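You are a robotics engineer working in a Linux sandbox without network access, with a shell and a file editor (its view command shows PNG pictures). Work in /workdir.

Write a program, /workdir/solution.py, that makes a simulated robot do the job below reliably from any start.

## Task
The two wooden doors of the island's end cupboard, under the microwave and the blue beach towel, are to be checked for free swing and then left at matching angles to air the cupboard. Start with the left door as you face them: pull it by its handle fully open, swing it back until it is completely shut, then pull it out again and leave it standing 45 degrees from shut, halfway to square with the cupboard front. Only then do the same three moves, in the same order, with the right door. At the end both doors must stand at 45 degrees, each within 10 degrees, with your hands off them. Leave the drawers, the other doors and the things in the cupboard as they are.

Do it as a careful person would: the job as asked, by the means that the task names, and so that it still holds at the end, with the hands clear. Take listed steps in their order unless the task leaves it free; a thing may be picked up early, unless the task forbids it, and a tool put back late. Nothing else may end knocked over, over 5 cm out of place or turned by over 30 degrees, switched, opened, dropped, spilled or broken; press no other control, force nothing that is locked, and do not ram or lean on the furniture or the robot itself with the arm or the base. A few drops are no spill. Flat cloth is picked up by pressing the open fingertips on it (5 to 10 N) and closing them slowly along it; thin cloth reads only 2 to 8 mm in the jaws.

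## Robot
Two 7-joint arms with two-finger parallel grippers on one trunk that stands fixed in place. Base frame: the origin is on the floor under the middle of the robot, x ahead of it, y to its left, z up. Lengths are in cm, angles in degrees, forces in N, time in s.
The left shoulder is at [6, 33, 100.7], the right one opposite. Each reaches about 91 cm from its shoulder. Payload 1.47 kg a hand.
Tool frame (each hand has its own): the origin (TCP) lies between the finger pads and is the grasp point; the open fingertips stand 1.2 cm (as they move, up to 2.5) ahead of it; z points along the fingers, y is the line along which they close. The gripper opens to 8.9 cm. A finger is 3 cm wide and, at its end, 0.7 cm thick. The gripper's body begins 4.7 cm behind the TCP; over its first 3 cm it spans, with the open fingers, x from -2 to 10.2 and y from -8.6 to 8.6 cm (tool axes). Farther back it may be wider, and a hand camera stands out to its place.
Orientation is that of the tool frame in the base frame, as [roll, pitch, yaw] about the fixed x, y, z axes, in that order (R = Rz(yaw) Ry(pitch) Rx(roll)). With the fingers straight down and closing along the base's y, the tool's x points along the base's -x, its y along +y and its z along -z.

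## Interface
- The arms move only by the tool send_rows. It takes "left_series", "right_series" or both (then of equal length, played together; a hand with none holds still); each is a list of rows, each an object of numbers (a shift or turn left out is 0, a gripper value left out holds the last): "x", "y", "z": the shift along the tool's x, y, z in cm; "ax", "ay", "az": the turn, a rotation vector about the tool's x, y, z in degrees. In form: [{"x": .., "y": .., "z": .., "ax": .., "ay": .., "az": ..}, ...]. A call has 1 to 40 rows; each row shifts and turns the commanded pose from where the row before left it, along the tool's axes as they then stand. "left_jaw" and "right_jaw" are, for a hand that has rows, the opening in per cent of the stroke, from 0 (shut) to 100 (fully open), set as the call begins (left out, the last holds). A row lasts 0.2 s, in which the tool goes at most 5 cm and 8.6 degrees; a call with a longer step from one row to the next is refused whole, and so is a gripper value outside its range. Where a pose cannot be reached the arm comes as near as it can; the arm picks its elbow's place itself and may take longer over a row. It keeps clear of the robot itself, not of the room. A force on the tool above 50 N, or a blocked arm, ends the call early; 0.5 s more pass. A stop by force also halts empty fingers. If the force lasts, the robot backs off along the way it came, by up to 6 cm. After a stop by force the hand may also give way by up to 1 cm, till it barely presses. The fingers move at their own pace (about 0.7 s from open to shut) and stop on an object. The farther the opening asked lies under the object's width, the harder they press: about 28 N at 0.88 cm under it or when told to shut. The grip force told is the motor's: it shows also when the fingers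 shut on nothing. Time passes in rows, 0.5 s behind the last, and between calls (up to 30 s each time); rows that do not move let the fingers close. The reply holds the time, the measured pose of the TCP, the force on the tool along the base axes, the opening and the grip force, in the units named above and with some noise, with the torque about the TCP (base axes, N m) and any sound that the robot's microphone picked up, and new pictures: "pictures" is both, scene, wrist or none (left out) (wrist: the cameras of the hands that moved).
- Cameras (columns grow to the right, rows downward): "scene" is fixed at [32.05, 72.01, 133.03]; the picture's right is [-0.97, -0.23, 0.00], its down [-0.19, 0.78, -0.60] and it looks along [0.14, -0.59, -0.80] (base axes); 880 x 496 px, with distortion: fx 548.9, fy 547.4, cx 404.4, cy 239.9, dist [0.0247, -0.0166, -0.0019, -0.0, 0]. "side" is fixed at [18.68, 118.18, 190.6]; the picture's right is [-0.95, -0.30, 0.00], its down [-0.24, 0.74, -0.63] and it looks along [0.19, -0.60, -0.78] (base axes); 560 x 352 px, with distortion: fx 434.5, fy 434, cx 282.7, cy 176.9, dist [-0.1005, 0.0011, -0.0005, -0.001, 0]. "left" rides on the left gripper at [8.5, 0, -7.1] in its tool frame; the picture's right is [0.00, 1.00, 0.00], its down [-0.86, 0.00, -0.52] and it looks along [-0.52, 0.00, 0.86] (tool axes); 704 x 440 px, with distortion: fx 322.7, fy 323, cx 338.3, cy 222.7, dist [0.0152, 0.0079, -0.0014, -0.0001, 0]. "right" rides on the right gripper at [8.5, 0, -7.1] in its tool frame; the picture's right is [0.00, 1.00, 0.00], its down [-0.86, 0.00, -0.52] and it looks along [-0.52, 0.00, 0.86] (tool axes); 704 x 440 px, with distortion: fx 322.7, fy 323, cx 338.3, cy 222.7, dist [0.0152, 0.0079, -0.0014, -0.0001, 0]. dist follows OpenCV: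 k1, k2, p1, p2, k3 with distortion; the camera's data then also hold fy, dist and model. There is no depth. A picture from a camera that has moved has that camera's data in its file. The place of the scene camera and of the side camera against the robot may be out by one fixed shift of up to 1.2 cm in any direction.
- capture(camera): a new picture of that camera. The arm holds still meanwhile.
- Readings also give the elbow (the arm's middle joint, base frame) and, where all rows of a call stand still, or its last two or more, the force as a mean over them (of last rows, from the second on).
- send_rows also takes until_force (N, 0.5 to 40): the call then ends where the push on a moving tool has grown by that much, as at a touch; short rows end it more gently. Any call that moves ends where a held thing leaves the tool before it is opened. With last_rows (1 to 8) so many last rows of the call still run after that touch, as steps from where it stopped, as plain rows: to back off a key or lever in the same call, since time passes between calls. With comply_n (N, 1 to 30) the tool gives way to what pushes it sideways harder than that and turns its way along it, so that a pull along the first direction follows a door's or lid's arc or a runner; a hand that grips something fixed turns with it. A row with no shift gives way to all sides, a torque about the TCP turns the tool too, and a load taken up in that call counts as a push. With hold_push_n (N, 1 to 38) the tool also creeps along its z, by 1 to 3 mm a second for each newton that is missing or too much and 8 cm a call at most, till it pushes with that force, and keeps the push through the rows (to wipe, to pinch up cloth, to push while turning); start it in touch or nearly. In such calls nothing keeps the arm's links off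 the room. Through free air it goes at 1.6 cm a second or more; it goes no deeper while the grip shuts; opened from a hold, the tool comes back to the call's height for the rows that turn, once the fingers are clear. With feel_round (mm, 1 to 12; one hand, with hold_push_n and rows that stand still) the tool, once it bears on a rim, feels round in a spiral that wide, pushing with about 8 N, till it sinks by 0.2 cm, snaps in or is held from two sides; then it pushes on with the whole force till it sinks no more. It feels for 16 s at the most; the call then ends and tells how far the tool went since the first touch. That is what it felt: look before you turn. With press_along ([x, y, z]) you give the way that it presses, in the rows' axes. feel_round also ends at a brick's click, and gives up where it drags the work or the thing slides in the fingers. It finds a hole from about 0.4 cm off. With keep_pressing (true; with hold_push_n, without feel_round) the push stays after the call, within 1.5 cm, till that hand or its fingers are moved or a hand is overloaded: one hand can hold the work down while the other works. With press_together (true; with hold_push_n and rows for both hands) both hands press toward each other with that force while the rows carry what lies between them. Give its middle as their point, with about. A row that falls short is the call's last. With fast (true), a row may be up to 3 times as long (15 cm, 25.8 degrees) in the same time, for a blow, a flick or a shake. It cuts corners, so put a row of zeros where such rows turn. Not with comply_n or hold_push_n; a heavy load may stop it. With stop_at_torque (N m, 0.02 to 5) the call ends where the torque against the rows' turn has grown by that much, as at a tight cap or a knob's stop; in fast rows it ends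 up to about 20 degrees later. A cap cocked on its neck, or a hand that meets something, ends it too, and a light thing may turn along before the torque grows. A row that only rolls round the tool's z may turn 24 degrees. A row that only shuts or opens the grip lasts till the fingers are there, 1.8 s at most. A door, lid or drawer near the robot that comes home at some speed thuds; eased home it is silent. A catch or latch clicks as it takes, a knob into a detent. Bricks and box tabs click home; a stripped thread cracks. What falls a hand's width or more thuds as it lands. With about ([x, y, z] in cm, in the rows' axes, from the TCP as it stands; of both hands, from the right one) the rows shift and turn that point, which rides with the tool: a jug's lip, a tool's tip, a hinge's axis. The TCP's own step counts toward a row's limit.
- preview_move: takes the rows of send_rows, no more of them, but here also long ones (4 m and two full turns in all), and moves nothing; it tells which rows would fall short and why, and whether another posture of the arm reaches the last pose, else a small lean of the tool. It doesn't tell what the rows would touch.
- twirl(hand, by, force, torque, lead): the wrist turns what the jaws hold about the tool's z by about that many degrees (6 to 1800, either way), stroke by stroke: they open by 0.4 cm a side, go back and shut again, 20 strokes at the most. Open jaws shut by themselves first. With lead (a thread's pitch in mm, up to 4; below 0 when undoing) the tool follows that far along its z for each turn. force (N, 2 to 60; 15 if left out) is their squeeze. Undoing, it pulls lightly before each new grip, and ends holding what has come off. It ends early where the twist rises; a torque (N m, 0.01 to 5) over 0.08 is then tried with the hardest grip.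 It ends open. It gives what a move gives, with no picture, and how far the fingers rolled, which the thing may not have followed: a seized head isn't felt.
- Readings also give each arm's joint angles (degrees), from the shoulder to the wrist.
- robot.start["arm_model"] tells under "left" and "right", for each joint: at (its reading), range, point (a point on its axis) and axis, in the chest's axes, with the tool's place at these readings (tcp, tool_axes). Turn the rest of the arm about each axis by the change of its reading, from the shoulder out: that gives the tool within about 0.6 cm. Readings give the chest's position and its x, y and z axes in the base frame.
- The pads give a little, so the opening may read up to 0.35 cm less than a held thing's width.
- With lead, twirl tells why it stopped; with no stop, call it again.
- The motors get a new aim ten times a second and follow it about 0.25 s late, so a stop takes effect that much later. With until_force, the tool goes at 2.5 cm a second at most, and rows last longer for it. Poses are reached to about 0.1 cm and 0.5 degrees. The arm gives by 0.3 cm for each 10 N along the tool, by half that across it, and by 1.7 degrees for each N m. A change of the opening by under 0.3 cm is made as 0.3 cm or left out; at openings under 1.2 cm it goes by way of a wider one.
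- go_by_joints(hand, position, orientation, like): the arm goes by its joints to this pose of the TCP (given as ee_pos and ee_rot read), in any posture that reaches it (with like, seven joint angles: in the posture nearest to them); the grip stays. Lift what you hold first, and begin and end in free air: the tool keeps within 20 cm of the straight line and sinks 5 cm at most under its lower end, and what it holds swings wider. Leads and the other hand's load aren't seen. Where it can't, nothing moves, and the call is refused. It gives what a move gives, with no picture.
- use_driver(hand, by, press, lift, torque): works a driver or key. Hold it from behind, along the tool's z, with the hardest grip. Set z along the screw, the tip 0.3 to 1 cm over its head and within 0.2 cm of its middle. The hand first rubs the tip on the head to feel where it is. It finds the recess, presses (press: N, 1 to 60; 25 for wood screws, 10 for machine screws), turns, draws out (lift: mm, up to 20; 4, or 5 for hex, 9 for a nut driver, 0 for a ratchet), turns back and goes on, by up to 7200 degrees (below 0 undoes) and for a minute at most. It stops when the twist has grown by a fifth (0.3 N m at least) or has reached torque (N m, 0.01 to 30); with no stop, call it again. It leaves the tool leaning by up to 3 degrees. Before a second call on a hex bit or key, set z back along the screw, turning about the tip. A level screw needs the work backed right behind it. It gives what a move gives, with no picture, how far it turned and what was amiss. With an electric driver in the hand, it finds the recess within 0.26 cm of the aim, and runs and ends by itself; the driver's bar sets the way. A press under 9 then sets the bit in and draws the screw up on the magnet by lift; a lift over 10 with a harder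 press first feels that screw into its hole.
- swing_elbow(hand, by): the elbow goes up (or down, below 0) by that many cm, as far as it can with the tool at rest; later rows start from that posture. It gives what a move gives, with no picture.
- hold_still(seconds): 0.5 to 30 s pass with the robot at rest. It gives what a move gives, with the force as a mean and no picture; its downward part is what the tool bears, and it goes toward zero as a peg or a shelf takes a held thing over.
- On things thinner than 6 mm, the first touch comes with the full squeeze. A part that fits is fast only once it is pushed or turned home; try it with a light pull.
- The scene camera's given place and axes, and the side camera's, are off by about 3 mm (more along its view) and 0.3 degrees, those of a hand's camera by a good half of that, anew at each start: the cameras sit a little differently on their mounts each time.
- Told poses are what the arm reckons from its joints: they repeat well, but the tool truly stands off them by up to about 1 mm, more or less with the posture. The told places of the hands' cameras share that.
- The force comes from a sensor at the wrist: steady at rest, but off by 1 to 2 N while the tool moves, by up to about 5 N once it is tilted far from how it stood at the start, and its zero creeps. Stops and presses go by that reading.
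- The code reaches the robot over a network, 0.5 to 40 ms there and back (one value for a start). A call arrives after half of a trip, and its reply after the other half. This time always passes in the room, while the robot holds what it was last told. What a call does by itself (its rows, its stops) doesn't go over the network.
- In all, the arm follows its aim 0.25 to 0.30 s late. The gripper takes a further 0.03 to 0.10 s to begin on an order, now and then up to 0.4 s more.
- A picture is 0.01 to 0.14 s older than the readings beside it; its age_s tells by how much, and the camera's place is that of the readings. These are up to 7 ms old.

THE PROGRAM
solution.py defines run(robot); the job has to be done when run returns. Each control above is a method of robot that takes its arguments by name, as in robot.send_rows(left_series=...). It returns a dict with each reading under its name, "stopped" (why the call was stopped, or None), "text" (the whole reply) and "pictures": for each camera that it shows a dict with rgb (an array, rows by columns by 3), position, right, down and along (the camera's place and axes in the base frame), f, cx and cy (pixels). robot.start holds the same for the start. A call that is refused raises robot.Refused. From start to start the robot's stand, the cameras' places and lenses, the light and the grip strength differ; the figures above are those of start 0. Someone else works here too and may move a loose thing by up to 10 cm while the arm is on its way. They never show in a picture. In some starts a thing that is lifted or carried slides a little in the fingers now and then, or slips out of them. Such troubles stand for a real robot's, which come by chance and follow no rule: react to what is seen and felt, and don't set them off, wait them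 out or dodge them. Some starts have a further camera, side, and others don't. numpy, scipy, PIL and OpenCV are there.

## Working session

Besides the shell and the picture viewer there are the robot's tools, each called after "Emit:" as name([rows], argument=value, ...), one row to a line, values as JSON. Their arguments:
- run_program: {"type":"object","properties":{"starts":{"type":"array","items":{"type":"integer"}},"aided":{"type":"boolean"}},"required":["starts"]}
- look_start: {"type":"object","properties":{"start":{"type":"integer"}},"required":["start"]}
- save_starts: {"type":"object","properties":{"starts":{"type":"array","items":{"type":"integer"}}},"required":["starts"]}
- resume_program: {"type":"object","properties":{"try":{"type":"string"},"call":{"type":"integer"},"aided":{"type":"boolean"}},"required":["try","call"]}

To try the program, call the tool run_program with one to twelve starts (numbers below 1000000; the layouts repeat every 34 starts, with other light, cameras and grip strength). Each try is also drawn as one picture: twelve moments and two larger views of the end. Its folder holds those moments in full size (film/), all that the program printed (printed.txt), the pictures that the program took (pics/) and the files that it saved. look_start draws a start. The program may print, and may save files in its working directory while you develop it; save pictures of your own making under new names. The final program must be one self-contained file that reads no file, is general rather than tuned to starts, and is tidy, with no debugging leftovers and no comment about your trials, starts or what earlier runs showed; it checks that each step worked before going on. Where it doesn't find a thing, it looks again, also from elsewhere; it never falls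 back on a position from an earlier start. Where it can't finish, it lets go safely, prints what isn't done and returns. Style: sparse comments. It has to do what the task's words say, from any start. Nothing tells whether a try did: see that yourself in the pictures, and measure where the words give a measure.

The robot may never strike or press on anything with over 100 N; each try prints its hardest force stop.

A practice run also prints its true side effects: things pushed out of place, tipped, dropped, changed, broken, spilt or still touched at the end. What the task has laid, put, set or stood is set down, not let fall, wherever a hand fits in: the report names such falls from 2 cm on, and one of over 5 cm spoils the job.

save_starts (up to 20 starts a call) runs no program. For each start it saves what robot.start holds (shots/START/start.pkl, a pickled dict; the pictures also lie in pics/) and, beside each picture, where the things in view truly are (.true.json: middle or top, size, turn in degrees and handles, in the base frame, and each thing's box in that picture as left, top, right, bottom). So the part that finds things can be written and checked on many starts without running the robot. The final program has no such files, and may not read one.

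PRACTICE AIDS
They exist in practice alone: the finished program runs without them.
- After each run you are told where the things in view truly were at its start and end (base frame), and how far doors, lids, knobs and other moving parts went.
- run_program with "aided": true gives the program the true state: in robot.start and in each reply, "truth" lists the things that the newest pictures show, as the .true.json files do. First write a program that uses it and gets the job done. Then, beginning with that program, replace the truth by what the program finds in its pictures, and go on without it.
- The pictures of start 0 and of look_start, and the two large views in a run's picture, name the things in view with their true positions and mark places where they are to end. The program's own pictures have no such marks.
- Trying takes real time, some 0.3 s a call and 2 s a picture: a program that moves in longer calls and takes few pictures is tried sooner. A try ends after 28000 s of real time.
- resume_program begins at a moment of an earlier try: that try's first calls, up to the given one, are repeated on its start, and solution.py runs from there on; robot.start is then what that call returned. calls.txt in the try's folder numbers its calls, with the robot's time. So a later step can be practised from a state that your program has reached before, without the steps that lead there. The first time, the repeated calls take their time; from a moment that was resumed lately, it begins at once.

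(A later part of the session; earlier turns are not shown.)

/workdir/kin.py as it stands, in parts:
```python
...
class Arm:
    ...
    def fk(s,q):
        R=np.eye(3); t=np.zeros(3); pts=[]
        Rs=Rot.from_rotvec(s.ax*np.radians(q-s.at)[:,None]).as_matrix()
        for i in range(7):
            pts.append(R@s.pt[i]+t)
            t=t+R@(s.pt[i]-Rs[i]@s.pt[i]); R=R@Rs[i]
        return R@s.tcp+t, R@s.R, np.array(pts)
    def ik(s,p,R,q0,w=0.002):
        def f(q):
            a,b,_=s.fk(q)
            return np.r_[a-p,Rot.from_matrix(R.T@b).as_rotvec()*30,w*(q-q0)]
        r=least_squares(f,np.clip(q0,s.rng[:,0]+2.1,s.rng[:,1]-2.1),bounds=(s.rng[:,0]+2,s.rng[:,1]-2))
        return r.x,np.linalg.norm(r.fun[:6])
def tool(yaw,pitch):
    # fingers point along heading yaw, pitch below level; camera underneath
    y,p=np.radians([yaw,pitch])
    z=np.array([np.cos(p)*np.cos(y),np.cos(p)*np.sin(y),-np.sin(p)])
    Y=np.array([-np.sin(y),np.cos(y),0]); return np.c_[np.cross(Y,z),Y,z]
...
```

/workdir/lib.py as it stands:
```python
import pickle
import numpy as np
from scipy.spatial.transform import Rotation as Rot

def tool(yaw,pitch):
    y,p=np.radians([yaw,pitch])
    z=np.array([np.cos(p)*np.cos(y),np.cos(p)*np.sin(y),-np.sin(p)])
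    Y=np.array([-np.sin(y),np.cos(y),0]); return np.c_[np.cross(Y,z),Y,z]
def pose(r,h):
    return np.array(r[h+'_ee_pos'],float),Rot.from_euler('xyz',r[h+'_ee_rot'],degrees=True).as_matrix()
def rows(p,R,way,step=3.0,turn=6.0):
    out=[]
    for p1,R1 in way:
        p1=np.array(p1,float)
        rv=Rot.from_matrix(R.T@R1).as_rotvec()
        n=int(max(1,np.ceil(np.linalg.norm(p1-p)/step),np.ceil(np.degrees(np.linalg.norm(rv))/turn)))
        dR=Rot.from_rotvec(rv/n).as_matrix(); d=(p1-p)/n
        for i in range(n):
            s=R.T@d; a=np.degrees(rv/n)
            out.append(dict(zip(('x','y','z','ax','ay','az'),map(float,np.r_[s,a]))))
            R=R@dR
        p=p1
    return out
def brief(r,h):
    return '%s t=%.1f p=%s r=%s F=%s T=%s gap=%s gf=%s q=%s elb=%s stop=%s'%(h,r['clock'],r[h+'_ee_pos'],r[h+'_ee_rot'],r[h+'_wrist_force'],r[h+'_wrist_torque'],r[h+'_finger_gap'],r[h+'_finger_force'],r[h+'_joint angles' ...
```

```bash
cd /workdir; cat > plan.py <<'E'
from kin import *
import sys
np.set_printoptions(precision=0,suppress=True,linewidth=170)
rng=np.random.default_rng(0)
def arc(side,hx,hy,z,pitch,th):
    s=1 if side=='left' else -1
    piv=np.array([hx+3.1,hy+s*38.3,0]); rel=np.array([-3.8,-s*38.3,z])
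    Rz=Rot.from_euler('z',-s*th,degrees=True).as_matrix()
    return piv+Rz@rel, Rz@tool(0,pitch)
if __name__=='__main__':
  for side,hx,hy,z in (('right',77,3.5,60),('left',77,10.9,60)):
    A=Arm(side)
    for th in (0,50,100):
        p,R=arc(side,hx,hy,z,30,th); sols=[]
        for k in range(60):
            q0=rng.uniform(A.rng[:,0],A.rng[:,1]); q0[1]=abs(q0[1]); q0[3]=90; q0[0]*=.5
            q,e=A.ik(p,R,q0,1e-4)
            if e<0.05 and q[1]>0 and q[3]>23 and abs(q[0])<110: sols.append(q)
        print(side,th,p)
        for q in sorted(sols,key=lambda q:(q[5]>0,q[2]))[::2]:
            P=A.fk(q)[2]; print('  ',q,'elbow',P[3],'wrist',P[5])
E
python3 plan.py
```

```text
right 0 [76.  4. 60.]
   [ 55. 111. -69.  46.  12.   4. -98.] elbow [ 25. -14.  88.] wrist [54. -4. 71.]
   [ 54. 108. -65.  46.  -6.   4. -86.] elbow [ 26. -14.  90.] wrist [55. -4. 73.]
   [ 42.  97. -34.  39. -71.  15. -55.] elbow [ 29. -16.  93.] wrist [57. -3. 76.]
   [ 40.  96. -27.  38. -80.  18. -54.] elbow [ 30. -17.  93.] wrist [57. -3. 76.]
   [ 34.  94.  -9.  38. -99.  24. -54.] elbow [ 30. -18.  93.] wrist [57. -3. 76.]
   [  30.   94.    3.   39. -109.   28.  -55.] elbow [ 31. -18.  93.] wrist [57. -3. 76.]
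   [  18.   96.   33.   42. -134.   39.  -63.] elbow [ 32. -21.  93.] wrist [57. -3. 75.]
   [  17.   97.   37.   42. -137.   40.  -64.] elbow [ 32. -22.  93.] wrist [57. -3. 75.]
   [  16.   98.   41.   43. -140.   42.  -65.] elbow [ 32. -22.  93.] wrist [57. -3. 75.]
   [   9.  105.   61.   45. -156.   47.  -74.] elbow [ 33. -24.  91.] wrist [56. -4. 74.]
   [   5.  115.   83.   46. -173.   50.  -85.] elbow [ 32. -26.  88.] wrist [55. -4. 73.]
right 50 [ 48. -13.  60.]
   [  41.   90.  -29.  116.  -21.  -93. -159.] elbow [ 30. -16.  96.] wrist [ 34. -34.  66.]
   [  41.   90.  -29.  116.  -21.  -93. -159.] elbow [ 30. -16.  96.] wrist [ 34. -34.  66.]
   [  41.   90.  -29.  116.  -21.  -93. -159.] elbow [ 30. -16.  96.] wrist [ 34. -34.  66.]
   [  41.   90.  -29.  116.  -21.  -93. -159.] elbow [ 30. -16.  96.] wrist [ 34. -34.  66.]
   [  36.   88.  -25.  117.  -25.  -91. -164.] elbow [ 31. -17.  97.] wrist [ 34. -34.  66.]
   [ -5.  80.   7. 123. -42. -70. 156.] elbow [ 36. -35. 101.] wrist [ 30. -30.  66.]
   [-17.  82.  16. 125. -44. -63. 145.] elbow [ 35. -40. 100.] wrist [ 29. -29.  67.]
   [-44.  94.  34. 130. -38. -45. 112.] elbow [ 29. -51.  94.] wrist [ 28. -26.  70.]
   [-62. 107.  46. 135. -15. -36.  75.] elbow [ 22. -55.  89.] wrist [ 30. -24.  74.]
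   [-65. 110.  48. 135.  -9. -35.  67.] elbow [ 21. -55.  88.] wrist [ 30. -24.  75.]
   [-71. 116.  52. 135.   4. -35.  49.] elbow [ 18. -55.  85.] wrist [ 32. -24.  77.]
   [  98.  101.  -46.  135. -170.   87.   68.] elbow [ 6. -5. 91.] wrist [ 30. -24.  75.]
   [ 53.  64. -31. 134. 157.  81.  23.] elbow [ 25. -12. 110.] wrist [ 35. -25.  78.]
   [ 40.  58. -22. 133. 151.  76.  14.] elbow [ 28. -17. 112.] wrist [ 36. -25.  79.]
   [ 21.  54.  -7. 131. 145.  68.   2.] elbow [ 31. -24. 114.] wrist [ 37. -26.  79.]
   [ 13.  54.  -1. 130. 143.  64.  -2.] elbow [ 32. -27. 114.] wrist [ 37. -27.  79.]
   [  3.  55.   6. 130. 141.  60.  -8.] elbow [ 33. -31. 113.] wrist [ 38. -27.  79.]
   [-11.  57.  17. 128. 138.  52. -16.] elbow [ 33. -37. 112.] wrist [ 39. -28.  79.]
   [-15.  59.  21. 128. 137.  50. -19.] elbow [ 33. -38. 112.] wrist [ 39. -28.  79.]
   [-17.  59.  22. 128. 137.  49. -20.] elbow [ 33. -39. 111.] wrist [ 39. -28.  79.]
   [-33.  68.  34. 125. 136.  38. -33.] elbow [ 32. -46. 108.] wrist [ 40. -30.  78.]
   [-44.  76.  42. 123. 137.  29. -45.] elbow [ 30. -51. 104.] wrist [ 40. -31.  77.]
   [ -78.  116.   47.  115. -168.   10. -145.] elbow [ 15. -56.  85.] wrist [ 36. -35.  67.]
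   [-54.  87.  47. 120. 143.  20. -62.] elbow [ 26. -54.  99.] wrist [ 41. -32.  75.]
   [ -76.  114.   48.  115. -173.   10. -136.] elbow [ 16. -57.  86.] wrist [ 37. -35.  68.]
   [ -76.  114.   48.  115. -173.   10. -136.] elbow [ 16. -57.  86.] wrist [ 37. -35.  68.]
right 100 [ 43. -45.  60.]
   [ 11. 102. -69.  89. 100. 129.  -3.] elbow [ 35. -32.  93.] wrist [ 46. -62.  79.]
   [  9.  96. -63.  89.  93. 123.  -3.] elbow [ 35. -33.  95.] wrist [ 47. -62.  79.]
   [ -4.  79. -42.  89.  72. 104.  -1.] elbow [ 35. -39. 102.] wrist [ 46. -62.  79.]
   [-11.  74. -32.  90.  64.  96.   2.] elbow [ 34. -42. 105.] wrist [ 46. -63.  79.]
   [-14.  72. -29.  90.  61.  93.   3.] elbow [ 34. -43. 105.] wrist [ 46. -63.  79.]
   [-16.  71. -26.  90.  58.  91.   3.] elbow [ 33. -43. 106.] wrist [ 46. -63.  79.]
   [-19.  70. -23.  91.  56.  89.   5.] elbow [ 33. -44. 106.] wrist [ 45. -63.  79.]
   [-25.  68. -15.  91.  49.  84.   8.] elbow [ 32. -47. 107.] wrist [ 45. -63.  79.]
   [-43.  66.   6.  93.  31.  74.  18.] elbow [ 27. -52. 108.] wrist [ 44. -63.  79.]
   [-50.  67.  13.  94.  24.  71.  22.] elbow [ 26. -54. 107.] wrist [ 43. -63.  78.]
   [-54.  68.  18.  94.  19.  70.  25.] elbow [ 24. -56. 107.] wrist [ 43. -63.  78.]
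   [-72.  77.  36.  95.  -4.  68.  41.] elbow [ 18. -60. 103.] wrist [ 41. -64.  77.]
   [-96. 110.  68.  91. -52.  86.  69.] elbow [  8. -60.  89.] wrist [ 40. -66.  75.]
left 0 [76. 11. 60.]
   [ 58. 114. -79.  73. -20. -23. -58.] elbow [24. 13. 88.] wrist [57. 17. 76.]
   [ 58. 116. -70.  50. 144.  -1. 136.] elbow [24. 14. 86.] wrist [52.  6. 68.]
   [  53.  108.  -67.   43. -173.   -6.   83.] elbow [26. 14. 89.] wrist [55.  3. 73.]
   [ 57. 108. -67.  75.  -2. -22. -87.] elbow [25. 13. 90.] wrist [55. 18. 73.]
   [ 55. 112. -67.  46. 157.  -4. 116.] elbow [25. 14. 88.] wrist [53.  4. 69.]
   [ 53. 110. -66.  43. 173.  -6.  98.] elbow [26. 14. 89.] wrist [54.  3. 71.]
   [  52.  105.  -66.   46. -155.   -4.   62.] elbow [27. 14. 91.] wrist [57.  4. 75.]
   [  53.  102.  -50.   73.   23.  -23. -126.] elbow [26. 13. 91.] wrist [53. 17. 68.]
   [  46.   98.  -34.   67.   40.  -26. -160.] elbow [28. 15. 92.] wrist [51. 14. 66.]
   [  42.   96.  -26.   64.   44.  -29. -173.] elbow [29. 16. 93.] wrist [51. 12. 66.]
   [ 36.  95. -15.  60.  46. -32. 173.] elbow [30. 17. 93.] wrist [51. 10. 66.]
   [ 26.  96.   7.  54.  43. -39. 151.] elbow [31. 20. 92.] wrist [52.  7. 67.]
   [ 16. 101.  33.  49.  32. -45. 130.] elbow [32. 23. 91.] wrist [52.  5. 68.]
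   [ 15. 103.  38.  48.  30. -45. 127.] elbow [32. 23. 90.] wrist [53.  5. 68.]
   [ 11. 108.  55.  45.  21. -48. 114.] elbow [32. 24. 89.] wrist [53.  4. 70.]
   [  8. 116.  81.  43.   7. -50.  98.] elbow [31. 24. 87.] wrist [54.  3. 71.]
   [  8. 116.  81.  43.   7. -50.  98.] elbow [31. 24. 87.] wrist [54.  3. 71.]
   [  33.   81.  -20.   64. -137.   20.   -9.] elbow [ 32.  18. 101.] wrist [59. 12. 79.]
   [  21.   77.   -1.   67. -142.   28.  -23.] elbow [ 34.  23. 102.] wrist [58. 14. 78.]
   [   9.   78.   16.   70. -148.   35.  -36.] elbow [ 35.  27. 102.] wrist [58. 15. 78.]
   [  -6.   85.   37.   72. -157.   43.  -52.] elbow [36. 33. 99.] wrist [57. 17. 76.]
   [  -9.   87.   41.   73. -158.   44.  -55.] elbow [36. 34. 98.] wrist [57. 17. 76.]
   [ -12.   90.   46.   73. -161.   46.  -59.] elbow [35. 35. 97.] wrist [57. 17. 76.]
left 50 [48. 27. 60.]
   [-16.  80.  -7. 116. -64. -73. 167.] elbow [ 34.  42. 101.] wrist [31. 46. 66.]
   [-76.  93.  31. 124. -80. -20. 136.] elbow [16. 60. 95.] wrist [29. 43. 68.]
   [ -83.  100.   38.  112. -135.  -10. -173.] elbow [13. 60. 92.] wrist [33. 47. 66.]
   [ -82.  101.   45.  108. -168.  -11. -137.] elbow [14. 60. 92.] wrist [37. 49. 68.]
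   [ -82.  101.   45.  107. -173.  -11. -132.] elbow [14. 60. 92.] wrist [37. 49. 68.]
   [ -82.  101.   45.  107. -173.  -11. -132.] elbow [14. 60. 92.] wrist [37. 49. 68.]
   [-87.  97.  47. 137.   2. -13.  54.] elbow [12. 61. 94.] wrist [31. 38. 76.]
   [-87.  98.  52. 135.  28. -13.  31.] elbow [11. 61. 93.] wrist [34. 39. 78.]
   [-81.  94.  55. 122. 101.  -4. -35.] elbow [15. 61. 96.] wrist [40. 44. 78.]
   [-94. 116.  64. 123.  81. -28. -31.] elbow [ 9. 59. 86.] wrist [40. 44. 78.]
   [  76.  110.  -47.  137. -173.  112.   62.] elbow [16.  8. 87.] wrist [31. 38. 75.]
   [  82.  116.  -45.  137. -166.  111.   69.] elbow [13.  9. 85.] wrist [30. 38. 75.]
   [ 43.  76. -43. 135. 146. 101.  24.] elbow [ 30.  16. 104.] wrist [34. 39. 78.]
   [ 28.  66. -34. 133. 135.  91.  14.] elbow [ 32.  22. 109.] wrist [36. 40. 79.]
   [ 14.  59. -24. 132. 128.  81.   7.] elbow [ 33.  28. 112.] wrist [36. 40. 79.]
   [  4.  56. -15. 131. 123.  74.   3.] elbow [ 33.  33. 113.] wrist [37. 41. 79.]
   [-19.  54.   3. 129. 116.  59.  -5.] elbow [ 32.  41. 113.] wrist [38. 41. 79.]
   [-30.  56.  13. 128. 113.  51.  -8.] elbow [ 30.  45. 113.] wrist [38. 42. 79.]
   [-49.  63.  30. 127. 107.  35. -15.] elbow [ 26.  53. 110.] wrist [38. 42. 79.]
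   [-61.  70.  39. 126. 103.  24. -19.] elbow [ 23.  57. 107.] wrist [39. 43. 79.]
left 100 [43. 60. 60.]
   [-21. 116. -97.  52. 123. 139.   9.] elbow [29. 47. 88.] wrist [45. 77. 79.]
   [-22. 105. -74.  51.  97. 128.   5.] elbow [30. 48. 92.] wrist [45. 77. 79.]
   [-25.  98. -59.  51.  81. 121.   5.] elbow [30. 49. 94.] wrist [45. 77. 79.]
   [-29.  93. -47.  51.  70. 115.   7.] elbow [30. 50. 95.] wrist [45. 77. 79.]
   [-31.  91. -40.  52.  63. 112.   8.] elbow [29. 51. 96.] wrist [45. 77. 79.]
   [-44.  84. -12.  54.  37. 101.  15.] elbow [27. 54. 99.] wrist [44. 77. 79.]
   [-47.  84.  -6.  54.  32.  99.  17.] elbow [26. 55. 99.] wrist [44. 77. 79.]
   [-60.  85.  19.  56.   8.  94.  28.] elbow [22. 58. 98.] wrist [43. 78. 78.]
   [-67.  88.  32.  56.  -5.  94.  34.] elbow [20. 59. 97.] wrist [42. 78. 78.]
   [-76.  96.  52.  55. -26.  97.  44.] elbow [17. 60. 94.] wrist [41. 79. 77.]
   [-78.  99.  58.  54. -32.  99.  46.] elbow [16. 60. 93.] wrist [41. 79. 77.]
   [-82. 116.  90.  52. -63. 112.  56.] elbow [15. 58. 88.] wrist [40. 80. 76.]
```

```bash
cd /workdir; cat > glob_ik.py <<'E'
from kin import *
import heapq, sys
np.set_printoptions(precision=0,suppress=True,linewidth=170)
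def rotb(ax,a):
    Kx=np.array([[0,-ax[2],ax[1]],[ax[2],0,-ax[0]],[-ax[1],ax[0],0]])
    return np.eye(3)+np.sin(a)[:,None,None]*Kx+(1-np.cos(a))[:,None,None]*(Kx@Kx)
def fkb(A,Q):
    n=len(Q); R=np.tile(np.eye(3),(n,1,1)); t=np.zeros((n,3)); P=np.zeros((n,7,3)); X=np.zeros((n,7,3))
    for i in range(7):
        P[:,i]=R@A.pt[i]+t; X[:,i]=R@A.ax[i]
        Ri=rotb(A.ax[i],np.radians(Q[:,i]-A.at[i]))
        t=t+np.einsum('nij,nj->ni',R,A.pt[i]-Ri@A.pt[i]); R=R@Ri
    return R@A.tcp+t,R@A.R,P,X
def ikb(A,Q,p,R,it=25):
    Q=Q.copy()
    for k in range(it):
        a,b,P,X=fkb(A,Q)
        e=np.c_[p-a,Rot.from_matrix(R@b.transpose(0,2,1)).as_rotvec()*30]
        J=np.concatenate([np.cross(X,a[:,None]-P),X*30],2).transpose(0,2,1)
        d=np.einsum('nji,nj->ni',J,np.linalg.solve(J@J.transpose(0,2,1)+np.eye(6)*(4 if k<it-8 else .02),e[:,:,None])[:,:,0])
        d=np.degrees(d); d*=np.minimum(1,30/np.abs(d).max(1).clip(1e-9))[:,None]
        Q=(Q+d+180)%360-180
    return Q,np.linalg.norm(e,axis=1),P
def arc(side,hx,hy,z,pitch,th,off):
    s=1 if side=='left' else -1
    piv=np.array([hx+3.1,hy+s*38.3,0]); rel=np.array([-3.1,-s*38.3,z])
    Rz=Rot.from_euler('z',-s*th,degrees=True).as_matrix()
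    R=Rz@tool(-s*off,pitch)
    return piv+Rz@rel-0.6*R[:,2], R
def margin(A,Q):
    m=np.minimum(Q-A.rng[:,0],A.rng[:,1]-Q); m[:,3]=np.minimum(m[:,3],Q[:,3]-23); m[:,6]=99
    return m.min(1)
def best(A,poses,N=400):
    rng=np.random.default_rng(0); prev=None; L=[]
    for p,R in poses:
        Q0=rng.uniform([-90,40,-90,40,-180,-90,-180],[90,115,90,130,180,150,180],(N,7))
        if prev is not None: Q0=np.r_[Q0[:N//2],prev[rng.integers(len(prev),size=N//2)]]
        Q,e,P=ikb(A,Q0,p,R); m=margin(A,Q); ok=(e<0.03)&(m>0)&(Q[:,1]>0)
        Q=Q[ok]; m=m[ok]
        if not len(Q): return -99,None
        if prev is None: sc=m; par=None
        else:
            D=np.abs(Q[:,None]-prev[None]); D[...,6]=np.minimum(D[...,6],360-D[...,6]); D=D.max(2)
            c=np.where(D<24,sc[None]-D*0.002,-99); par=c.argmax(1); sc=np.minimum(c.max(1),m)
        L.append((Q,par)); prev=Q
    i=sc.argmax(); s=sc[i]; path=[]
    for Q,par in L[::-1]:
        path.append(Q[i]); i=par[i] if par is not None else 0
    return s,np.array(path[::-1])
if __name__=='__main__':
    side=sys.argv[1]; A=Arm(side)
    for hx,hy in ([(77,3.5),(72,-6.5)] if side=='right' else [(77,10.9),(72,0.9)]):
        print(side,hx,hy)
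        for pitch in (10,20,30,40,50):
            print(' pitch',pitch,[(off,int(best(A,[arc(side,hx,hy,60.5,pitch,th,off) for th in np.arange(0,101,5)])[0])) for off in (-15,0,10,20,30)],flush=True)
E
export OMP_NUM_THREADS=1; (python3 glob_ik.py left > l.txt &  python3 glob_ik.py right > r.txt; wait); cat l.txt r.txt
```

```text
left 77 10.9
 pitch 10 [(-15, -99), (0, -99), (10, -99), (20, -99), (30, -99)]
 pitch 20 [(-15, 1), (0, -99), (10, -99), (20, -99), (30, -99)]
 pitch 30 [(-15, 14), (0, 23), (10, 22), (20, -99), (30, -99)]
 pitch 40 [(-15, 28), (0, 30), (10, 34), (20, 35), (30, 35)]
 pitch 50 [(-15, 40), (0, 39), (10, 39), (20, 40), (30, 39)]
left 72 0.9
 pitch 10 [(-15, 1), (0, 7), (10, 12), (20, 17), (30, 14)]
 pitch 20 [(-15, -99), (0, 3), (10, 8), (20, 9), (30, 17)]
 pitch 30 [(-15, 11), (0, 13), (10, 25), (20, 24), (30, 22)]
 pitch 40 [(-15, 20), (0, 27), (10, 33), (20, 36), (30, 36)]
 pitch 50 [(-15, 32), (0, 35), (10, 39), (20, 41), (30, 41)]
right 77 3.5
 pitch 10 [(-15, -99), (0, 3), (10, 8), (20, 13), (30, -99)]
 pitch 20 [(-15, -99), (0, 0), (10, 3), (20, 7), (30, 17)]
 pitch 30 [(-15, -99), (0, 12), (10, 10), (20, 13), (30, 15)]
 pitch 40 [(-15, -99), (0, 21), (10, 23), (20, 23), (30, 24)]
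 pitch 50 [(-15, -99), (0, 16), (10, 22), (20, 25), (30, 25)]
right 72 -6.5
 pitch 10 [(-15, 4), (0, 10), (10, -99), (20, -99), (30, -99)]
 pitch 20 [(-15, 0), (0, 9), (10, 8), (20, 12), (30, 20)]
 pitch 30 [(-15, 12), (0, 25), (10, 25), (20, 24), (30, 21)]
 pitch 40 [(-15, 21), (0, 33), (10, 38), (20, 38), (30, 36)]
 pitch 50 [(-15, 33), (0, 37), (10, 40), (20, 42), (30, 44)]
```

```bash
cd /workdir; cat > t.py <<'E'
from glob_ik import *
for side,hx,hy,pitch,off in (('right',77,3.5,40,0),('right',72,-6.5,40,0),('left',77,10.9,40,0),('left',72,0.9,40,0),('right',77,3.5,40,15)):
    A=Arm(side)
    s,path=best(A,[arc(side,hx,hy,60.5,pitch,th,off) for th in np.arange(0,101,5)],800)
    print(side,hx,hy,pitch,off,s)
    P=fkb(A,path)[2]
    for th,q,p in list(zip(np.arange(0,101,5),path,P))[::2]: print('  ',th,q,p[3],p[5])
E
python3 t.py
```

```text
right 77 3.5 40 0 21.795070384452874
   0 [ 44.  96. -39.  45. -24.   8. -97.] [ 29. -15.  94.] [57. -4. 76.]
   10 [  58.   88.  -39.   79.    6.  -18. -128.] [ 24. -10.  98.] [49. -7. 73.]
   20 [  52.   78.  -24.   97.    6.  -37. -150.] [ 26. -11. 102.] [ 43. -12.  72.]
   30 [  40.   72.  -12.  111.   -3.  -52. -166.] [ 29. -15. 105.] [ 38. -17.  71.]
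   40 [ 24.  70.  -3. 122. -18. -62. 180.] [ 33. -22. 106.] [ 34. -23.  71.]
   50 [-11.  71.  16. 131. -33. -55. 148.] [ 35. -37. 105.] [ 31. -28.  72.]
   60 [-50.  77.  30. 138. -42. -30. 116.] [ 27. -54. 103.] [ 29. -34.  74.]
   70 [-76.  79.  38. 139. -40.  -2.  94.] [ 16. -61. 102.] [ 29. -41.  76.]
   80 [-85.  76.  43. 134. -27.  20.  74.] [ 12. -62. 104.] [ 32. -48.  78.]
   90 [-81.  70.  42. 123. -14.  38.  56.] [ 14. -61. 107.] [ 35. -55.  80.]
   100 [-68.  66.  33. 106.  -1.  55.  40.] [ 19. -58. 109.] [ 41. -61.  81.]
right 72 -6.5 40 0 33.816047620780594
   0 [ 40.  83.  -8.  72.  58. -27. 159.] [ 29. -14.  99.] [48. -4. 71.]
   10 [ 21.  75.  14.  97.  27. -47. 159.] [ 33. -21. 103.] [41. -9. 71.]
   20 [  5.  75.  24. 114.  10. -58. 152.] [ 35. -29. 104.] [ 36. -15.  72.]
   30 [-23.  84.  39. 128.  -3. -61. 123.] [ 34. -42. 100.] [ 31. -19.  74.]
   40 [-40.  83.  35. 139. -18. -54. 114.] [ 31. -50. 100.] [ 27. -26.  74.]
   50 [-57.  79.  29. 145. -34. -38. 108.] [ 24. -57. 102.] [ 25. -34.  75.]
   60 [-83.  78.  33. 146. -38. -11.  90.] [ 13. -62. 103.] [ 24. -41.  77.]
   70 [-95.  73.  39. 142. -25.  13.  70.] [  7. -62. 105.] [ 25. -49.  79.]
   80 [-93.  67.  40. 132. -14.  33.  54.] [  8. -62. 108.] [ 28. -56.  80.]
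   90 [-81.  61.  32. 117.  -0.  50.  37.] [ 13. -60. 111.] [ 32. -63.  81.]
   100 [-71.  65.  25.  97.  -0.  66.  30.] [ 17. -59. 109.] [ 37. -70.  82.]
left 77 10.9 40 0 30.734111743255752
   0 [  38.   87.  -20.   69.   41.  -19. -180.] [30. 16. 97.] [53. 11. 71.]
   10 [ 20.  76.   4.  93.  18. -40. 170.] [ 34.  22. 103.] [46. 15. 71.]
   20 [  0.  74.  20. 110.   2. -50. 155.] [ 36.  31. 104.] [41. 19. 71.]
   30 [-21.  76.  29. 123. -12. -52. 138.] [ 34.  41. 103.] [36. 25. 72.]
   40 [-41.  77.  30. 132. -27. -44. 126.] [ 30.  50. 103.] [32. 31. 73.]
   50 [-62.  77.  31. 135. -47. -26. 121.] [ 22.  58. 103.] [30. 40. 74.]
   60 [-87.  80.  40. 136. -40.   2.  94.] [ 11.  62. 102.] [29. 46. 76.]
   70 [-95.  77.  45. 130. -28.  23.  75.] [  7.  63. 103.] [30. 53. 78.]
   80 [-91.  72.  44. 118. -16.  41.  58.] [  9.  62. 106.] [33. 61. 80.]
   90 [-80.  70.  37. 101.  -7.  59.  44.] [ 14.  61. 107.] [36. 68. 81.]
   100 [-66.  73.  25.  77.  -0.  77.  32.] [ 20.  59. 105.] [42. 75. 82.]
left 72 0.9 40 0 27.663542440478924
   0 [ 59.  90. -51.  75. -34. -10. -75.] [25. 10. 98.] [54.  8. 78.]
   10 [  68.   88.  -48.   97.   -6.  -30. -108.] [21.  7. 98.] [46. 13. 75.]
   20 [  59.   77.  -30.  112.    3.  -48. -139.] [ 23.   9. 103.] [39. 17. 72.]
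   30 [  35.   70.   -8.  123.   -4.  -63. -171.] [ 30.  17. 106.] [33. 21. 71.]
   40 [  2.  71.  12. 133. -19. -67. 156.] [ 35.  31. 105.] [28. 25. 71.]
   50 [-23.  73.  16. 140. -37. -58. 137.] [ 34.  43. 104.] [25. 31. 73.]
   60 [-55.  74.  21. 143. -58. -33. 122.] [ 24.  56. 104.] [24. 39. 74.]
   70 [-89.  77.  36. 145. -41.   4.  86.] [ 10.  62. 103.] [24. 44. 77.]
   80 [-94.  72.  41. 137. -26.  25.  66.] [  7.  62. 106.] [27. 52. 79.]
   90 [-89.  67.  40. 125. -15.  42.  51.] [ 10.  61. 109.] [31. 59. 80.]
   100 [-75.  64.  32. 108.  -5.  58.  36.] [ 16.  60. 110.] [36. 65. 81.]
right 77 3.5 40 15 22.90189946924997
   0 [  38.   95.  -33.   46.  -35.   -7. -104.] [ 31. -18.  94.] [59. -9. 75.]
   10 [  45.   85.  -29.   77.  -13.  -29. -136.] [ 29. -14.  99.] [ 52. -12.  73.]
   20 [  39.   77.  -18.   95.  -17.  -43. -154.] [ 30. -16. 103.] [ 47. -16.  72.]
   30 [  30.   73.  -12.  107.  -27.  -54. -166.] [ 32. -19. 105.] [ 42. -21.  71.]
   40 [  5.  70.   6. 118. -40. -51. 168.] [ 35. -30. 106.] [ 38. -26.  71.]
   50 [-38.  77.  32. 129. -45. -27. 126.] [ 31. -49. 103.] [ 34. -30.  73.]
   60 [-63.  81.  40. 134. -43.  -4. 103.] [ 22. -58. 101.] [ 33. -36.  75.]
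   70 [-76.  80.  44. 133. -36.  18.  84.] [ 17. -61. 102.] [ 34. -43.  77.]
   80 [-80.  77.  46. 125. -29.  36.  69.] [ 15. -61. 104.] [ 36. -49.  79.]
   90 [-76.  73.  44. 114. -21.  52.  54.] [ 17. -60. 106.] [ 40. -55.  80.]
   100 [-64.  69.  35.  98. -11.  66.  38.] [ 21. -58. 107.] [ 45. -61.  81.]
```

```bash
cd /workdir; sed -i 's/; m\[:,6\]=99//; s/D\[...,6\]=np.minimum(D\[...,6\],360-D\[...,6\]); //' glob_ik.py; cat > t.py <<'E'
from glob_ik import *
side=sys.argv[1]; A=Arm(side)
T=np.arange(0,101,5)
for hx,hy in ([(77,3.5),(72,-6.5)] if side=='right' else [(77,10.9),(72,0.9)]):
    print(side,hx,hy)
    for pitch in (15,25,35,45):
        out=[]
        for o0,o1,o2 in ((0,0,0),(20,20,20),(30,30,30),(20,10,-10),(30,15,-10),(35,20,-15)):
            s,path=best(A,[arc(side,hx,hy,60,pitch,th,np.interp(th,[0,40,100],[o0,o1,o2])) for th in T])
            out.append('%s:%d(%s)'%((o0,o1,o2),s,'%d'%path[0][4] if path is not None and s>-50 else ''))
        print(' pitch',pitch,*out,flush=True)
E
export OMP_NUM_THREADS=1; (python3 t.py left > l.txt &  python3 t.py right > r.txt; wait); cat l.txt r.txt
```

```text
left 77 10.9
 pitch 15 (0, 0, 0):-99() (20, 20, 20):-99() (30, 30, 30):-99() (20, 10, -10):-99() (30, 15, -10):-99() (35, 20, -15):21(139)
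 pitch 25 (0, 0, 0):15(41) (20, 20, 20):-99() (30, 30, 30):-99() (20, 10, -10):14(-9) (30, 15, -10):28(146) (35, 20, -15):36(138)
 pitch 35 (0, 0, 0):25(49) (20, 20, 20):26(3) (30, 30, 30):17(144) (20, 10, -10):28(3) (30, 15, -10):29(144) (35, 20, -15):40(133)
 pitch 45 (0, 0, 0):14(62) (20, 20, 20):35(22) (30, 30, 30):38(118) (20, 10, -10):35(22) (30, 15, -10):38(118) (35, 20, -15):39(113)
left 72 0.9
 pitch 15 (0, 0, 0):5(168) (20, 20, 20):15(159) (30, 30, 30):23(151) (20, 10, -10):15(159) (30, 15, -10):23(151) (35, 20, -15):27(147)
 pitch 25 (0, 0, 0):-99() (20, 20, 20):15(7) (30, 30, 30):12(-12) (20, 10, -10):17(7) (30, 15, -10):16(-12) (35, 20, -15):17(156)
 pitch 35 (0, 0, 0):-99() (20, 20, 20):29(19) (30, 30, 30):29(1) (20, 10, -10):29(19) (30, 15, -10):29(1) (35, 20, -15):28(-8)
 pitch 45 (0, 0, 0):9(-102) (20, 20, 20):35(38) (30, 30, 30):36(19) (20, 10, -10):35(38) (30, 15, -10):36(19) (35, 20, -15):35(11)
right 77 3.5
 pitch 15 (0, 0, 0):2(171) (20, 20, 20):11(162) (30, 30, 30):17(154) (20, 10, -10):11(162) (30, 15, -10):19(154) (35, 20, -15):22(152)
 pitch 25 (0, 0, 0):-99() (20, 20, 20):0(173) (30, 30, 30):9(165) (20, 10, -10):0(173) (30, 15, -10):9(165) (35, 20, -15):16(157)
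 pitch 35 (0, 0, 0):-99() (20, 20, 20):12(37) (30, 30, 30):18(4) (20, 10, -10):13(40) (30, 15, -10):18(4) (35, 20, -15):17(-10)
 pitch 45 (0, 0, 0):13(-128) (20, 20, 20):9(44) (30, 30, 30):23(23) (20, 10, -10):16(-114) (30, 15, -10):23(23) (35, 20, -15):25(9)
right 72 -6.5
 pitch 15 (0, 0, 0):7(166) (20, 20, 20):-99() (30, 30, 30):-99() (20, 10, -10):18(156) (30, 15, -10):27(146) (35, 20, -15):32(142)
 pitch 25 (0, 0, 0):17(41) (20, 20, 20):14(-2) (30, 30, 30):15(159) (20, 10, -10):16(-2) (30, 15, -10):15(-20) (35, 20, -15):25(149)
 pitch 35 (0, 0, 0):28(49) (20, 20, 20):30(10) (30, 30, 30):28(-6) (20, 10, -10):30(10) (30, 15, -10):30(-6) (35, 20, -15):29(-14)
 pitch 45 (0, 0, 0):31(71) (20, 20, 20):37(28) (30, 30, 30):37(13) (20, 10, -10):37(28) (30, 15, -10):37(13) (35, 20, -15):37(3)
```

```bash
cd /workdir; cat > t.py <<'E'
from glob_ik import *
T=np.arange(0,101,5)
for side,hx,hy,pitch,o in (('right',77,3.5,20,(35,20,-15)),('right',72,-6.5,20,(35,20,-15)),('left',77,10.9,30,(35,20,-15)),('right',77,3.5,35,(25,25,25)),('left',77,10.9,38,(15,15,15))):
    A=Arm(side)
    s,path=best(A,[arc(side,hx,hy,60,pitch,th,np.interp(th,[0,40,100],o)) for th in T],800)
    print(side,hx,hy,pitch,o,s)
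    P=fkb(A,path)[2]
    for th,q,p in list(zip(T,path,P))[::2]: print('  ',th,q,p[3],p[5])
E
python3 t.py
```

```text
right 77 3.5 20 (35, 20, -15) 19.59443656228718
   0 [ 19.  93.  14.  43. 155.  24.   4.] [ 33. -22.  94.] [59. -8. 76.]
   10 [ -3.  88.  39.  70. 144.  29. -21.] [ 36. -31.  98.] [ 56. -14.  75.]
   20 [-16.  87.  44.  87. 136.  30. -27.] [ 35. -38.  99.] [ 52. -18.  75.]
   30 [-27.  85.  45. 100. 125.  30. -28.] [ 34. -43. 100.] [ 48. -23.  75.]
   40 [-28.  75.  36. 112. 114.  38. -18.] [ 33. -44. 104.] [ 44. -27.  75.]
   50 [-29.  68.  27. 120. 105.  47. -12.] [ 32. -45. 107.] [ 41. -32.  76.]
   60 [-28.  63.  16. 124.  95.  56.  -8.] [ 32. -45. 109.] [ 39. -38.  76.]
   70 [-27.  61.   5. 123.  85.  65.  -4.] [ 31. -45. 110.] [ 37. -45.  76.]
   80 [-27.  62.  -4. 118.  75.  73.  -1.] [ 31. -46. 110.] [ 37. -52.  76.]
   90 [-30.  65.  -9. 108.  65.  81.   3.] [ 31. -48. 108.] [ 38. -59.  76.]
   100 [-40.  70.  -4.  94.  51.  84.  11.] [ 28. -52. 106.] [ 40. -66.  76.]
right 72 -6.5 20 (35, 20, -15) 30.844095665293377
   0 [-15.  87.  40.  78. 144.  31. -25.] [ 35. -37.  98.] [ 56. -21.  75.]
   10 [-22.  81.  39.  94. 137.  36. -24.] [ 35. -41. 101.] [ 51. -24.  75.]
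   20 [-32.  81.  41. 106. 126.  35. -27.] [ 33. -46. 102.] [ 47. -28.  75.]
   30 [-31.  71.  30. 117. 117.  45. -18.] [ 32. -46. 106.] [ 43. -32.  75.]
   40 [-29.  64.  19. 124. 107.  54. -12.] [ 32. -45. 109.] [ 39. -37.  76.]
   50 [-28.  61.   9. 128.  96.  62. -10.] [ 31. -46. 110.] [ 36. -42.  76.]
   60 [-28.  60.  -1. 127.  86.  70.  -8.] [ 31. -46. 111.] [ 34. -48.  76.]
   70 [-28.  62. -11. 122.  76.  79.  -6.] [ 31. -47. 110.] [ 32. -55.  76.]
   80 [-31.  65. -17. 112.  67.  85.  -3.] [ 30. -49. 108.] [ 32. -62.  76.]
   90 [-41.  69. -13.  99.  54.  88.   3.] [ 27. -53. 107.] [ 33. -69.  76.]
   100 [-56.  75.  -1.  81.  36.  90.  15.] [ 22. -58. 103.] [ 34. -75.  76.]
left 77 10.9 30 (35, 20, -15) 38.340166105344714
   0 [  4.  79.  16.  65. 136.  21.  13.] [ 36.  30. 101.] [61. 20. 79.]
   10 [  0.  70.  14.  86. 135.  33.   8.] [ 35.  31. 106.] [56. 23. 79.]
   20 [  1.  62.   8. 102. 130.  44.   9.] [ 34.  32. 110.] [51. 27. 79.]
   30 [ -3.  58.   5. 112. 122.  51.   6.] [ 34.  34. 112.] [47. 32. 79.]
   40 [ -3.  56.  -3. 120. 112.  60.   6.] [ 33.  35. 113.] [43. 37. 79.]
   50 [ -4.  56. -11. 123. 104.  69.   4.] [ 33.  36. 113.] [40. 43. 79.]
   60 [ -5.  59. -20. 122.  95.  77.   3.] [ 33.  37. 112.] [38. 49. 79.]
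   70 [ -8.  63. -29. 117.  86.  85.   2.] [ 34.  39. 110.] [37. 56. 79.]
   80 [-16.  67. -31. 106.  77.  89.   2.] [ 33.  43. 108.] [37. 63. 79.]
   90 [-30.  70. -24.  92.  62.  89.   7.] [ 30.  49. 106.] [38. 70. 79.]
   100 [-48.  75.  -8.  72.  43.  89.  18.] [ 25.  55. 103.] [39. 77. 79.]
right 77 3.5 35 (25, 25, 25) 18.236617600702942
   0 [ 28.  99.   8.  42.  19. -18. 156.] [ 30. -19.  91.] [53. -4. 69.]
   10 [  4.  93.  41.  76.   3. -33. 127.] [ 35. -27.  95.] [48. -6. 71.]
   20 [-15.  95.  52.  97.  -2. -35. 106.] [ 35. -36.  95.] [ 43. -10.  73.]
   30 [-30.  96.  53. 112.  -6. -30.  93.] [ 33. -44.  94.] [ 40. -16.  74.]
   40 [-42.  92.  48. 122. -16. -20.  92.] [ 30. -50.  96.] [ 37. -23.  74.]
   50 [-55.  89.  46. 128. -18.  -6.  82.] [ 26. -55.  98.] [ 36. -30.  75.]
   60 [-64.  82.  45. 129. -10.  11.  67.] [ 22. -58. 101.] [ 37. -37.  77.]
   70 [-65.  74.  42. 125.  -2.  29.  52.] [ 22. -58. 105.] [ 39. -43.  78.]
   80 [-65.  71.  39. 116.  -5.  46.  47.] [ 21. -58. 106.] [ 41. -50.  79.]
   90 [-56.  67.  30. 103.   0.  62.  34.] [ 24. -55. 108.] [ 45. -55.  80.]
   100 [-48.  70.  22.  85.  -0.  78.  25.] [ 27. -53. 106.] [ 50. -60.  80.]
left 77 10.9 38 (15, 15, 15) 30.613641339300713
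   0 [  8.  87.  22.  71.  18. -32. 143.] [35. 27. 97.] [53. 13. 71.]
   10 [-12.  87.  39.  94.   4. -40. 127.] [36. 36. 98.] [47. 16. 72.]
   20 [-28.  87.  43. 110.  -7. -39. 117.] [34. 44. 99.] [42. 21. 73.]
   30 [-43.  86.  42. 122. -19. -32. 111.] [30. 51. 99.] [38. 28. 73.]
   40 [-59.  85.  40. 128. -34. -19. 107.] [24. 57. 99.] [35. 35. 74.]
   50 [-76.  84.  43. 131. -32.   1.  90.] [ 17.  61. 100.] [33. 42. 76.]
   60 [-84.  79.  44. 129. -21.  20.  72.] [ 13.  62. 102.] [34. 49. 77.]
   70 [-83.  73.  42. 120. -11.  38.  56.] [ 13.  61. 106.] [35. 56. 79.]
   80 [-74.  68.  34. 107.  -2.  55.  41.] [ 17.  60. 108.] [38. 62. 80.]
   90 [-57.  67.  18.  88.   9.  72.  25.] [ 23.  56. 107.] [43. 68. 81.]
   100 [-54.  79.  17.  61.   0.  90.  22.] [ 25.  56. 101.] [47. 74. 81.]
```

```bash
cd /workdir; cat >> lib.py <<'E'
def truth(r,name):
    for t in r.get('truth',[]):
        if t['name']==name: return t
def rpy(R): return [float(a) for a in Rot.from_matrix(R).as_euler('xyz',degrees=True)]
class Dev:
    def __init__(s,robot): s.robot=robot; s.r=robot.start
    def mv(s,h,way,step=3,turn=6,jaw=None,tag='',**k):
        if jaw is not None: k[h+'_jaw']=jaw
        s.r=s.robot.send_rows(**{h+'_series':rows(*pose(s.r,h),way,step,turn)},**k); print(tag,brief(s.r,h)); s.extra()
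    def extra(s):
        for l in s.r['text'].split('\n'):
            if not l.startswith(('clock','left_','right_','chest','pictures','truth')): print('      |',l[:300])
    def jaw(s,h,j,**k):
        s.r=s.robot.send_rows(**{h+'_series':[{}],h+'_jaw':j},**k); print('jaw',brief(s.r,h)); s.extra()
    def go(s,h,p,R,like):
        s.r=s.robot.go_by_joints(hand=h,position=[float(a) for a in p],orientation=rpy(R),like=like); print('go',brief(s.r,h)); s.extra()
def arc(s,piv,hand,z,pitch,th,off,back=0.6):
    Rz=Rot.from_euler('z',-s*th,degrees=True).as_matrix()
    R=Rz@tool(-s*off,pitch)
    return np.r_[piv[:2],0]+Rz@np.r_[np.subtract(hand[:2],piv[:2]),z]-back*R[:,2], R
E
cp lib.py solution.py; cat >> solution.py <<'E'
def run(robot):
    d=Dev(robot)
    L=truth(d.r,'end cupboard left door'); Rr=truth(d.r,'end cupboard right door')
    for h,s,D in (('left',1,L),('right',-1,Rr)):
        if h=='left':
            p,R=pose(d.r,'right'); d.mv('right',[((42,p[1],p[2]),R),((38,-55,78),R)])
        piv,hd=D['pivot'],D['handles'][0]
        pitch=25; z=60
        A=lambda th,back=0.9: arc(s,piv,hd,z,pitch,th,np.interp(th,[0,40,100],[30,15,-10]),back)
        d.go(h,*A(0,14),[-10,65,30,100,140,35,-15])
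        d.jaw(h,45,pictures='both')
        d.mv(h,[A(0,4)],pictures='both')
        d.mv(h,[A(0)],step=1,until_force=6,pictures='both')
        d.jaw(h,0,pictures='both')
        th=0
        for t in (2,5,10,20,30,40,50,60,70,80,90,96):
            d.mv(h,[A(a) for a in np.linspace(th,t,5)[1:]],tag='th=%d'%t,pictures='both' if t%20==0 else 'none'); th=t
            if d.r['stopped']: return
        for t in (80,60,45):
            d.mv(h,[A(a) for a in np.linspace(th,t,7)[1:]],tag='th=%d'%t); th=t
            if d.r['stopped']: return
        d.jaw(h,45,pictures='both')
        d.mv(h,[A(45,8)],pictures='both')
        p,R=pose(d.r,h)
        d.mv(h,[(p+[0,s*15,12],R)],pictures='both')
E
```

```text
(no output)
```

Emit:
run_program(starts=[0], aided=true)

```text
start 0: the program ran to its end; ended at 79 s after 47 calls; force stops 0; side effects: none; picture: runs/005_start0/film.png
truly, at the start (base frame, cm): end cupboard left door middle [80.9, 28.3, 38.9], turned to 0.0 degrees (shut 0.0, open 100.0); end cupboard right door middle [80.9, -13.9, 48.7], turned to 0.0 degrees (shut 0.0, open 100.0); microwave door middle [67.0, -13.0, 107.5], turned to 6.0 degrees (shut 0.0, open 100.0); glass turntable plate middle [92.4, -13.8, 98.0], turned -90.0 degrees
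truly, at the end (base frame, cm): end cupboard left door middle [65.6, 34.1, 38.9], turned to 45.8 degrees (shut 0.0, open 100.0); end cupboard right door middle [65.9, -19.5, 48.7], turned to 45.5 degrees (shut 0.0, open 100.0); microwave door middle [68.3, -13.2, 107.5], turned to 3.2 degrees (shut 0.0, open 100.0)
truly, parts that move: end cupboard left door turns from 0 (shut) to 100 (open) degrees: 0 at the start, 0 to 96.1 on the way, 45.8 at the end; end cupboard right door turns from 0 (shut) to 100 (open) degrees: 0 at the start, 0 to 95.8 on the way, 45.5 at the end; microwave door turns from 0 (shut) to 100 (open) degrees: 6 at the start, 3.2 to 6 on the way, 3.2 at the end; end left drawer slides from 0 (shut) to 420 (open) mm: 0 at the start, 0 to 0 on the way, 0 at the end; door release button slides from 0 (shut) to 6 (open) mm: -0 at the start, -0 to -0 on the way, -0 at the end; start key slides from 0 (shut) to 1 (open) mm: -0 at the start, -0 to -0 on the way, -0 at the end
0.41] r=[179.7, 64.9, -101.2] F=[-7.7, 1.1, 8.7] T=[0.2, 0.21, 0.21] gap=1.2 gf=27.5 q=[-43.7, 59.4, 13.7, 121.2, 60.9, 54.5, 6.5] elb=[27.01, -51.31, 111.19] stop=None
      | right joints allow a turn about the tool's z of: [170.0, -260.0]
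th=90 right t=68.0 p=[41.82, -38.56, 60.38] r=[179.3, 64.8, -96.2] F=[-8.4, 0.6, 6.7] T=[0.14, 0.25, 0.53] gap=1.27 gf=28.1 q=[-44.4, 61.2, 7.6, 111.0, 49.3, 64.5, 11.8] elb=[26.59, -52.2, 110.32] stop=None
      | right joints allow a turn about the tool's z of: [170.0, -250.0]
th=96 right t=69.4 p=[42.4, -42.63, 60.39] r=[179.6, 64.8, -92.8] F=[-10.1, -0.6, 6.5] T=[0.12, 0.27, 0.51] gap=1.37 gf=27.8 q=[-45.0, 63.9, 5.1, 102.4, 43.7, 71.0, 14.4] elb=[26.61, -52.89, 108.9] stop=None
      | right joints allow a turn about the tool's z of: [170.0, -250.0]
th=80 right t=71.1 p=[41.81, -31.58, 60.35] r=[180.0, 65.4, -101.5] F=[-13.1, 1.2, 7.2] T=[0.14, 0.28, 0.2] gap=1.2 gf=28.0 q=[-44.9, 60.0, 14.6, 121.3, 60.8, 54.0, 6.3] elb=[26.71, -51.8, 111.0] stop=None
      | right joints allow a turn about the tool's z of: [170.0, -260.0]
th=60 right t=72.9 p=[45.3, -18.71, 60.37] r=[179.9, 65.1, -114.1] F=[-12.8, 4.7, 5.7] T=[0.05, 0.18, -0.29] gap=1.27 gf=27.6 q=[-41.5, 65.7, 30.2, 126.4, 95.4, 37.8, -11.3] elb=[29.21, -49.89, 108.59] stop=None
      | right joints allow a turn about the tool's z of: [180.0, -160.0]
th=45 right t=74.6 p=[50.6, -10.42, 60.36] r=[-179.4, 65.2, -121.3] F=[-10.3, 6.8, 5.7] T=[0.11, 0.19, -0.25] gap=1.44 gf=28.0 q=[-32.7, 72.4, 37.1, 117.8, 120.2, 34.1, -24.0] elb=[32.31, -46.1, 105.52] stop=None
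      | right joints allow a turn about the tool's z of: [290.0, -220.0]
jaw right t=76.3 p=[50.63, -10.45, 60.35] r=[-179.4, 65.2, -121.5] F=[-0.1, -0.2, -0.2] T=[0.03, -0.03, -0.01] gap=3.95 gf=0.0 q=[-32.6, 72.3, 37.0, 117.9, 120.6, 34.3, -24.1] elb=[32.29, -46.01, 105.6] stop=None
      | right joints allow a turn about the tool's z of: [290.0, -220.0]
 right t=77.5 p=[47.87, -16.62, 63.28] r=[-178.4, 64.7, -121.0] F=[-0.2, 0.1, -0.1] T=[0.0, -0.02, -0.02] gap=3.95 gf=0.0 q=[-42.8, 63.9, 36.5, 128.7, 113.8, 35.2, -21.1] elb=[28.8, -49.79, 109.79] stop=None
      | right joints allow a turn about the tool's z of: [290.0, -170.0]
 right t=79.5 p=[47.81, -31.67, 75.26] r=[-178.4, 64.6, -121.1] F=[-0.1, 0.0, 0.0] T=[-0.01, -0.01, -0.01] gap=3.95 gf=0.0 q=[-63.3, 34.4, 38.4, 140.6, 82.1, 44.5, 13.8] elb=[17.91, -49.4, 122.49] stop=None
      | right joints allow a turn about the tool's z of: [160.0, -190.0]
```

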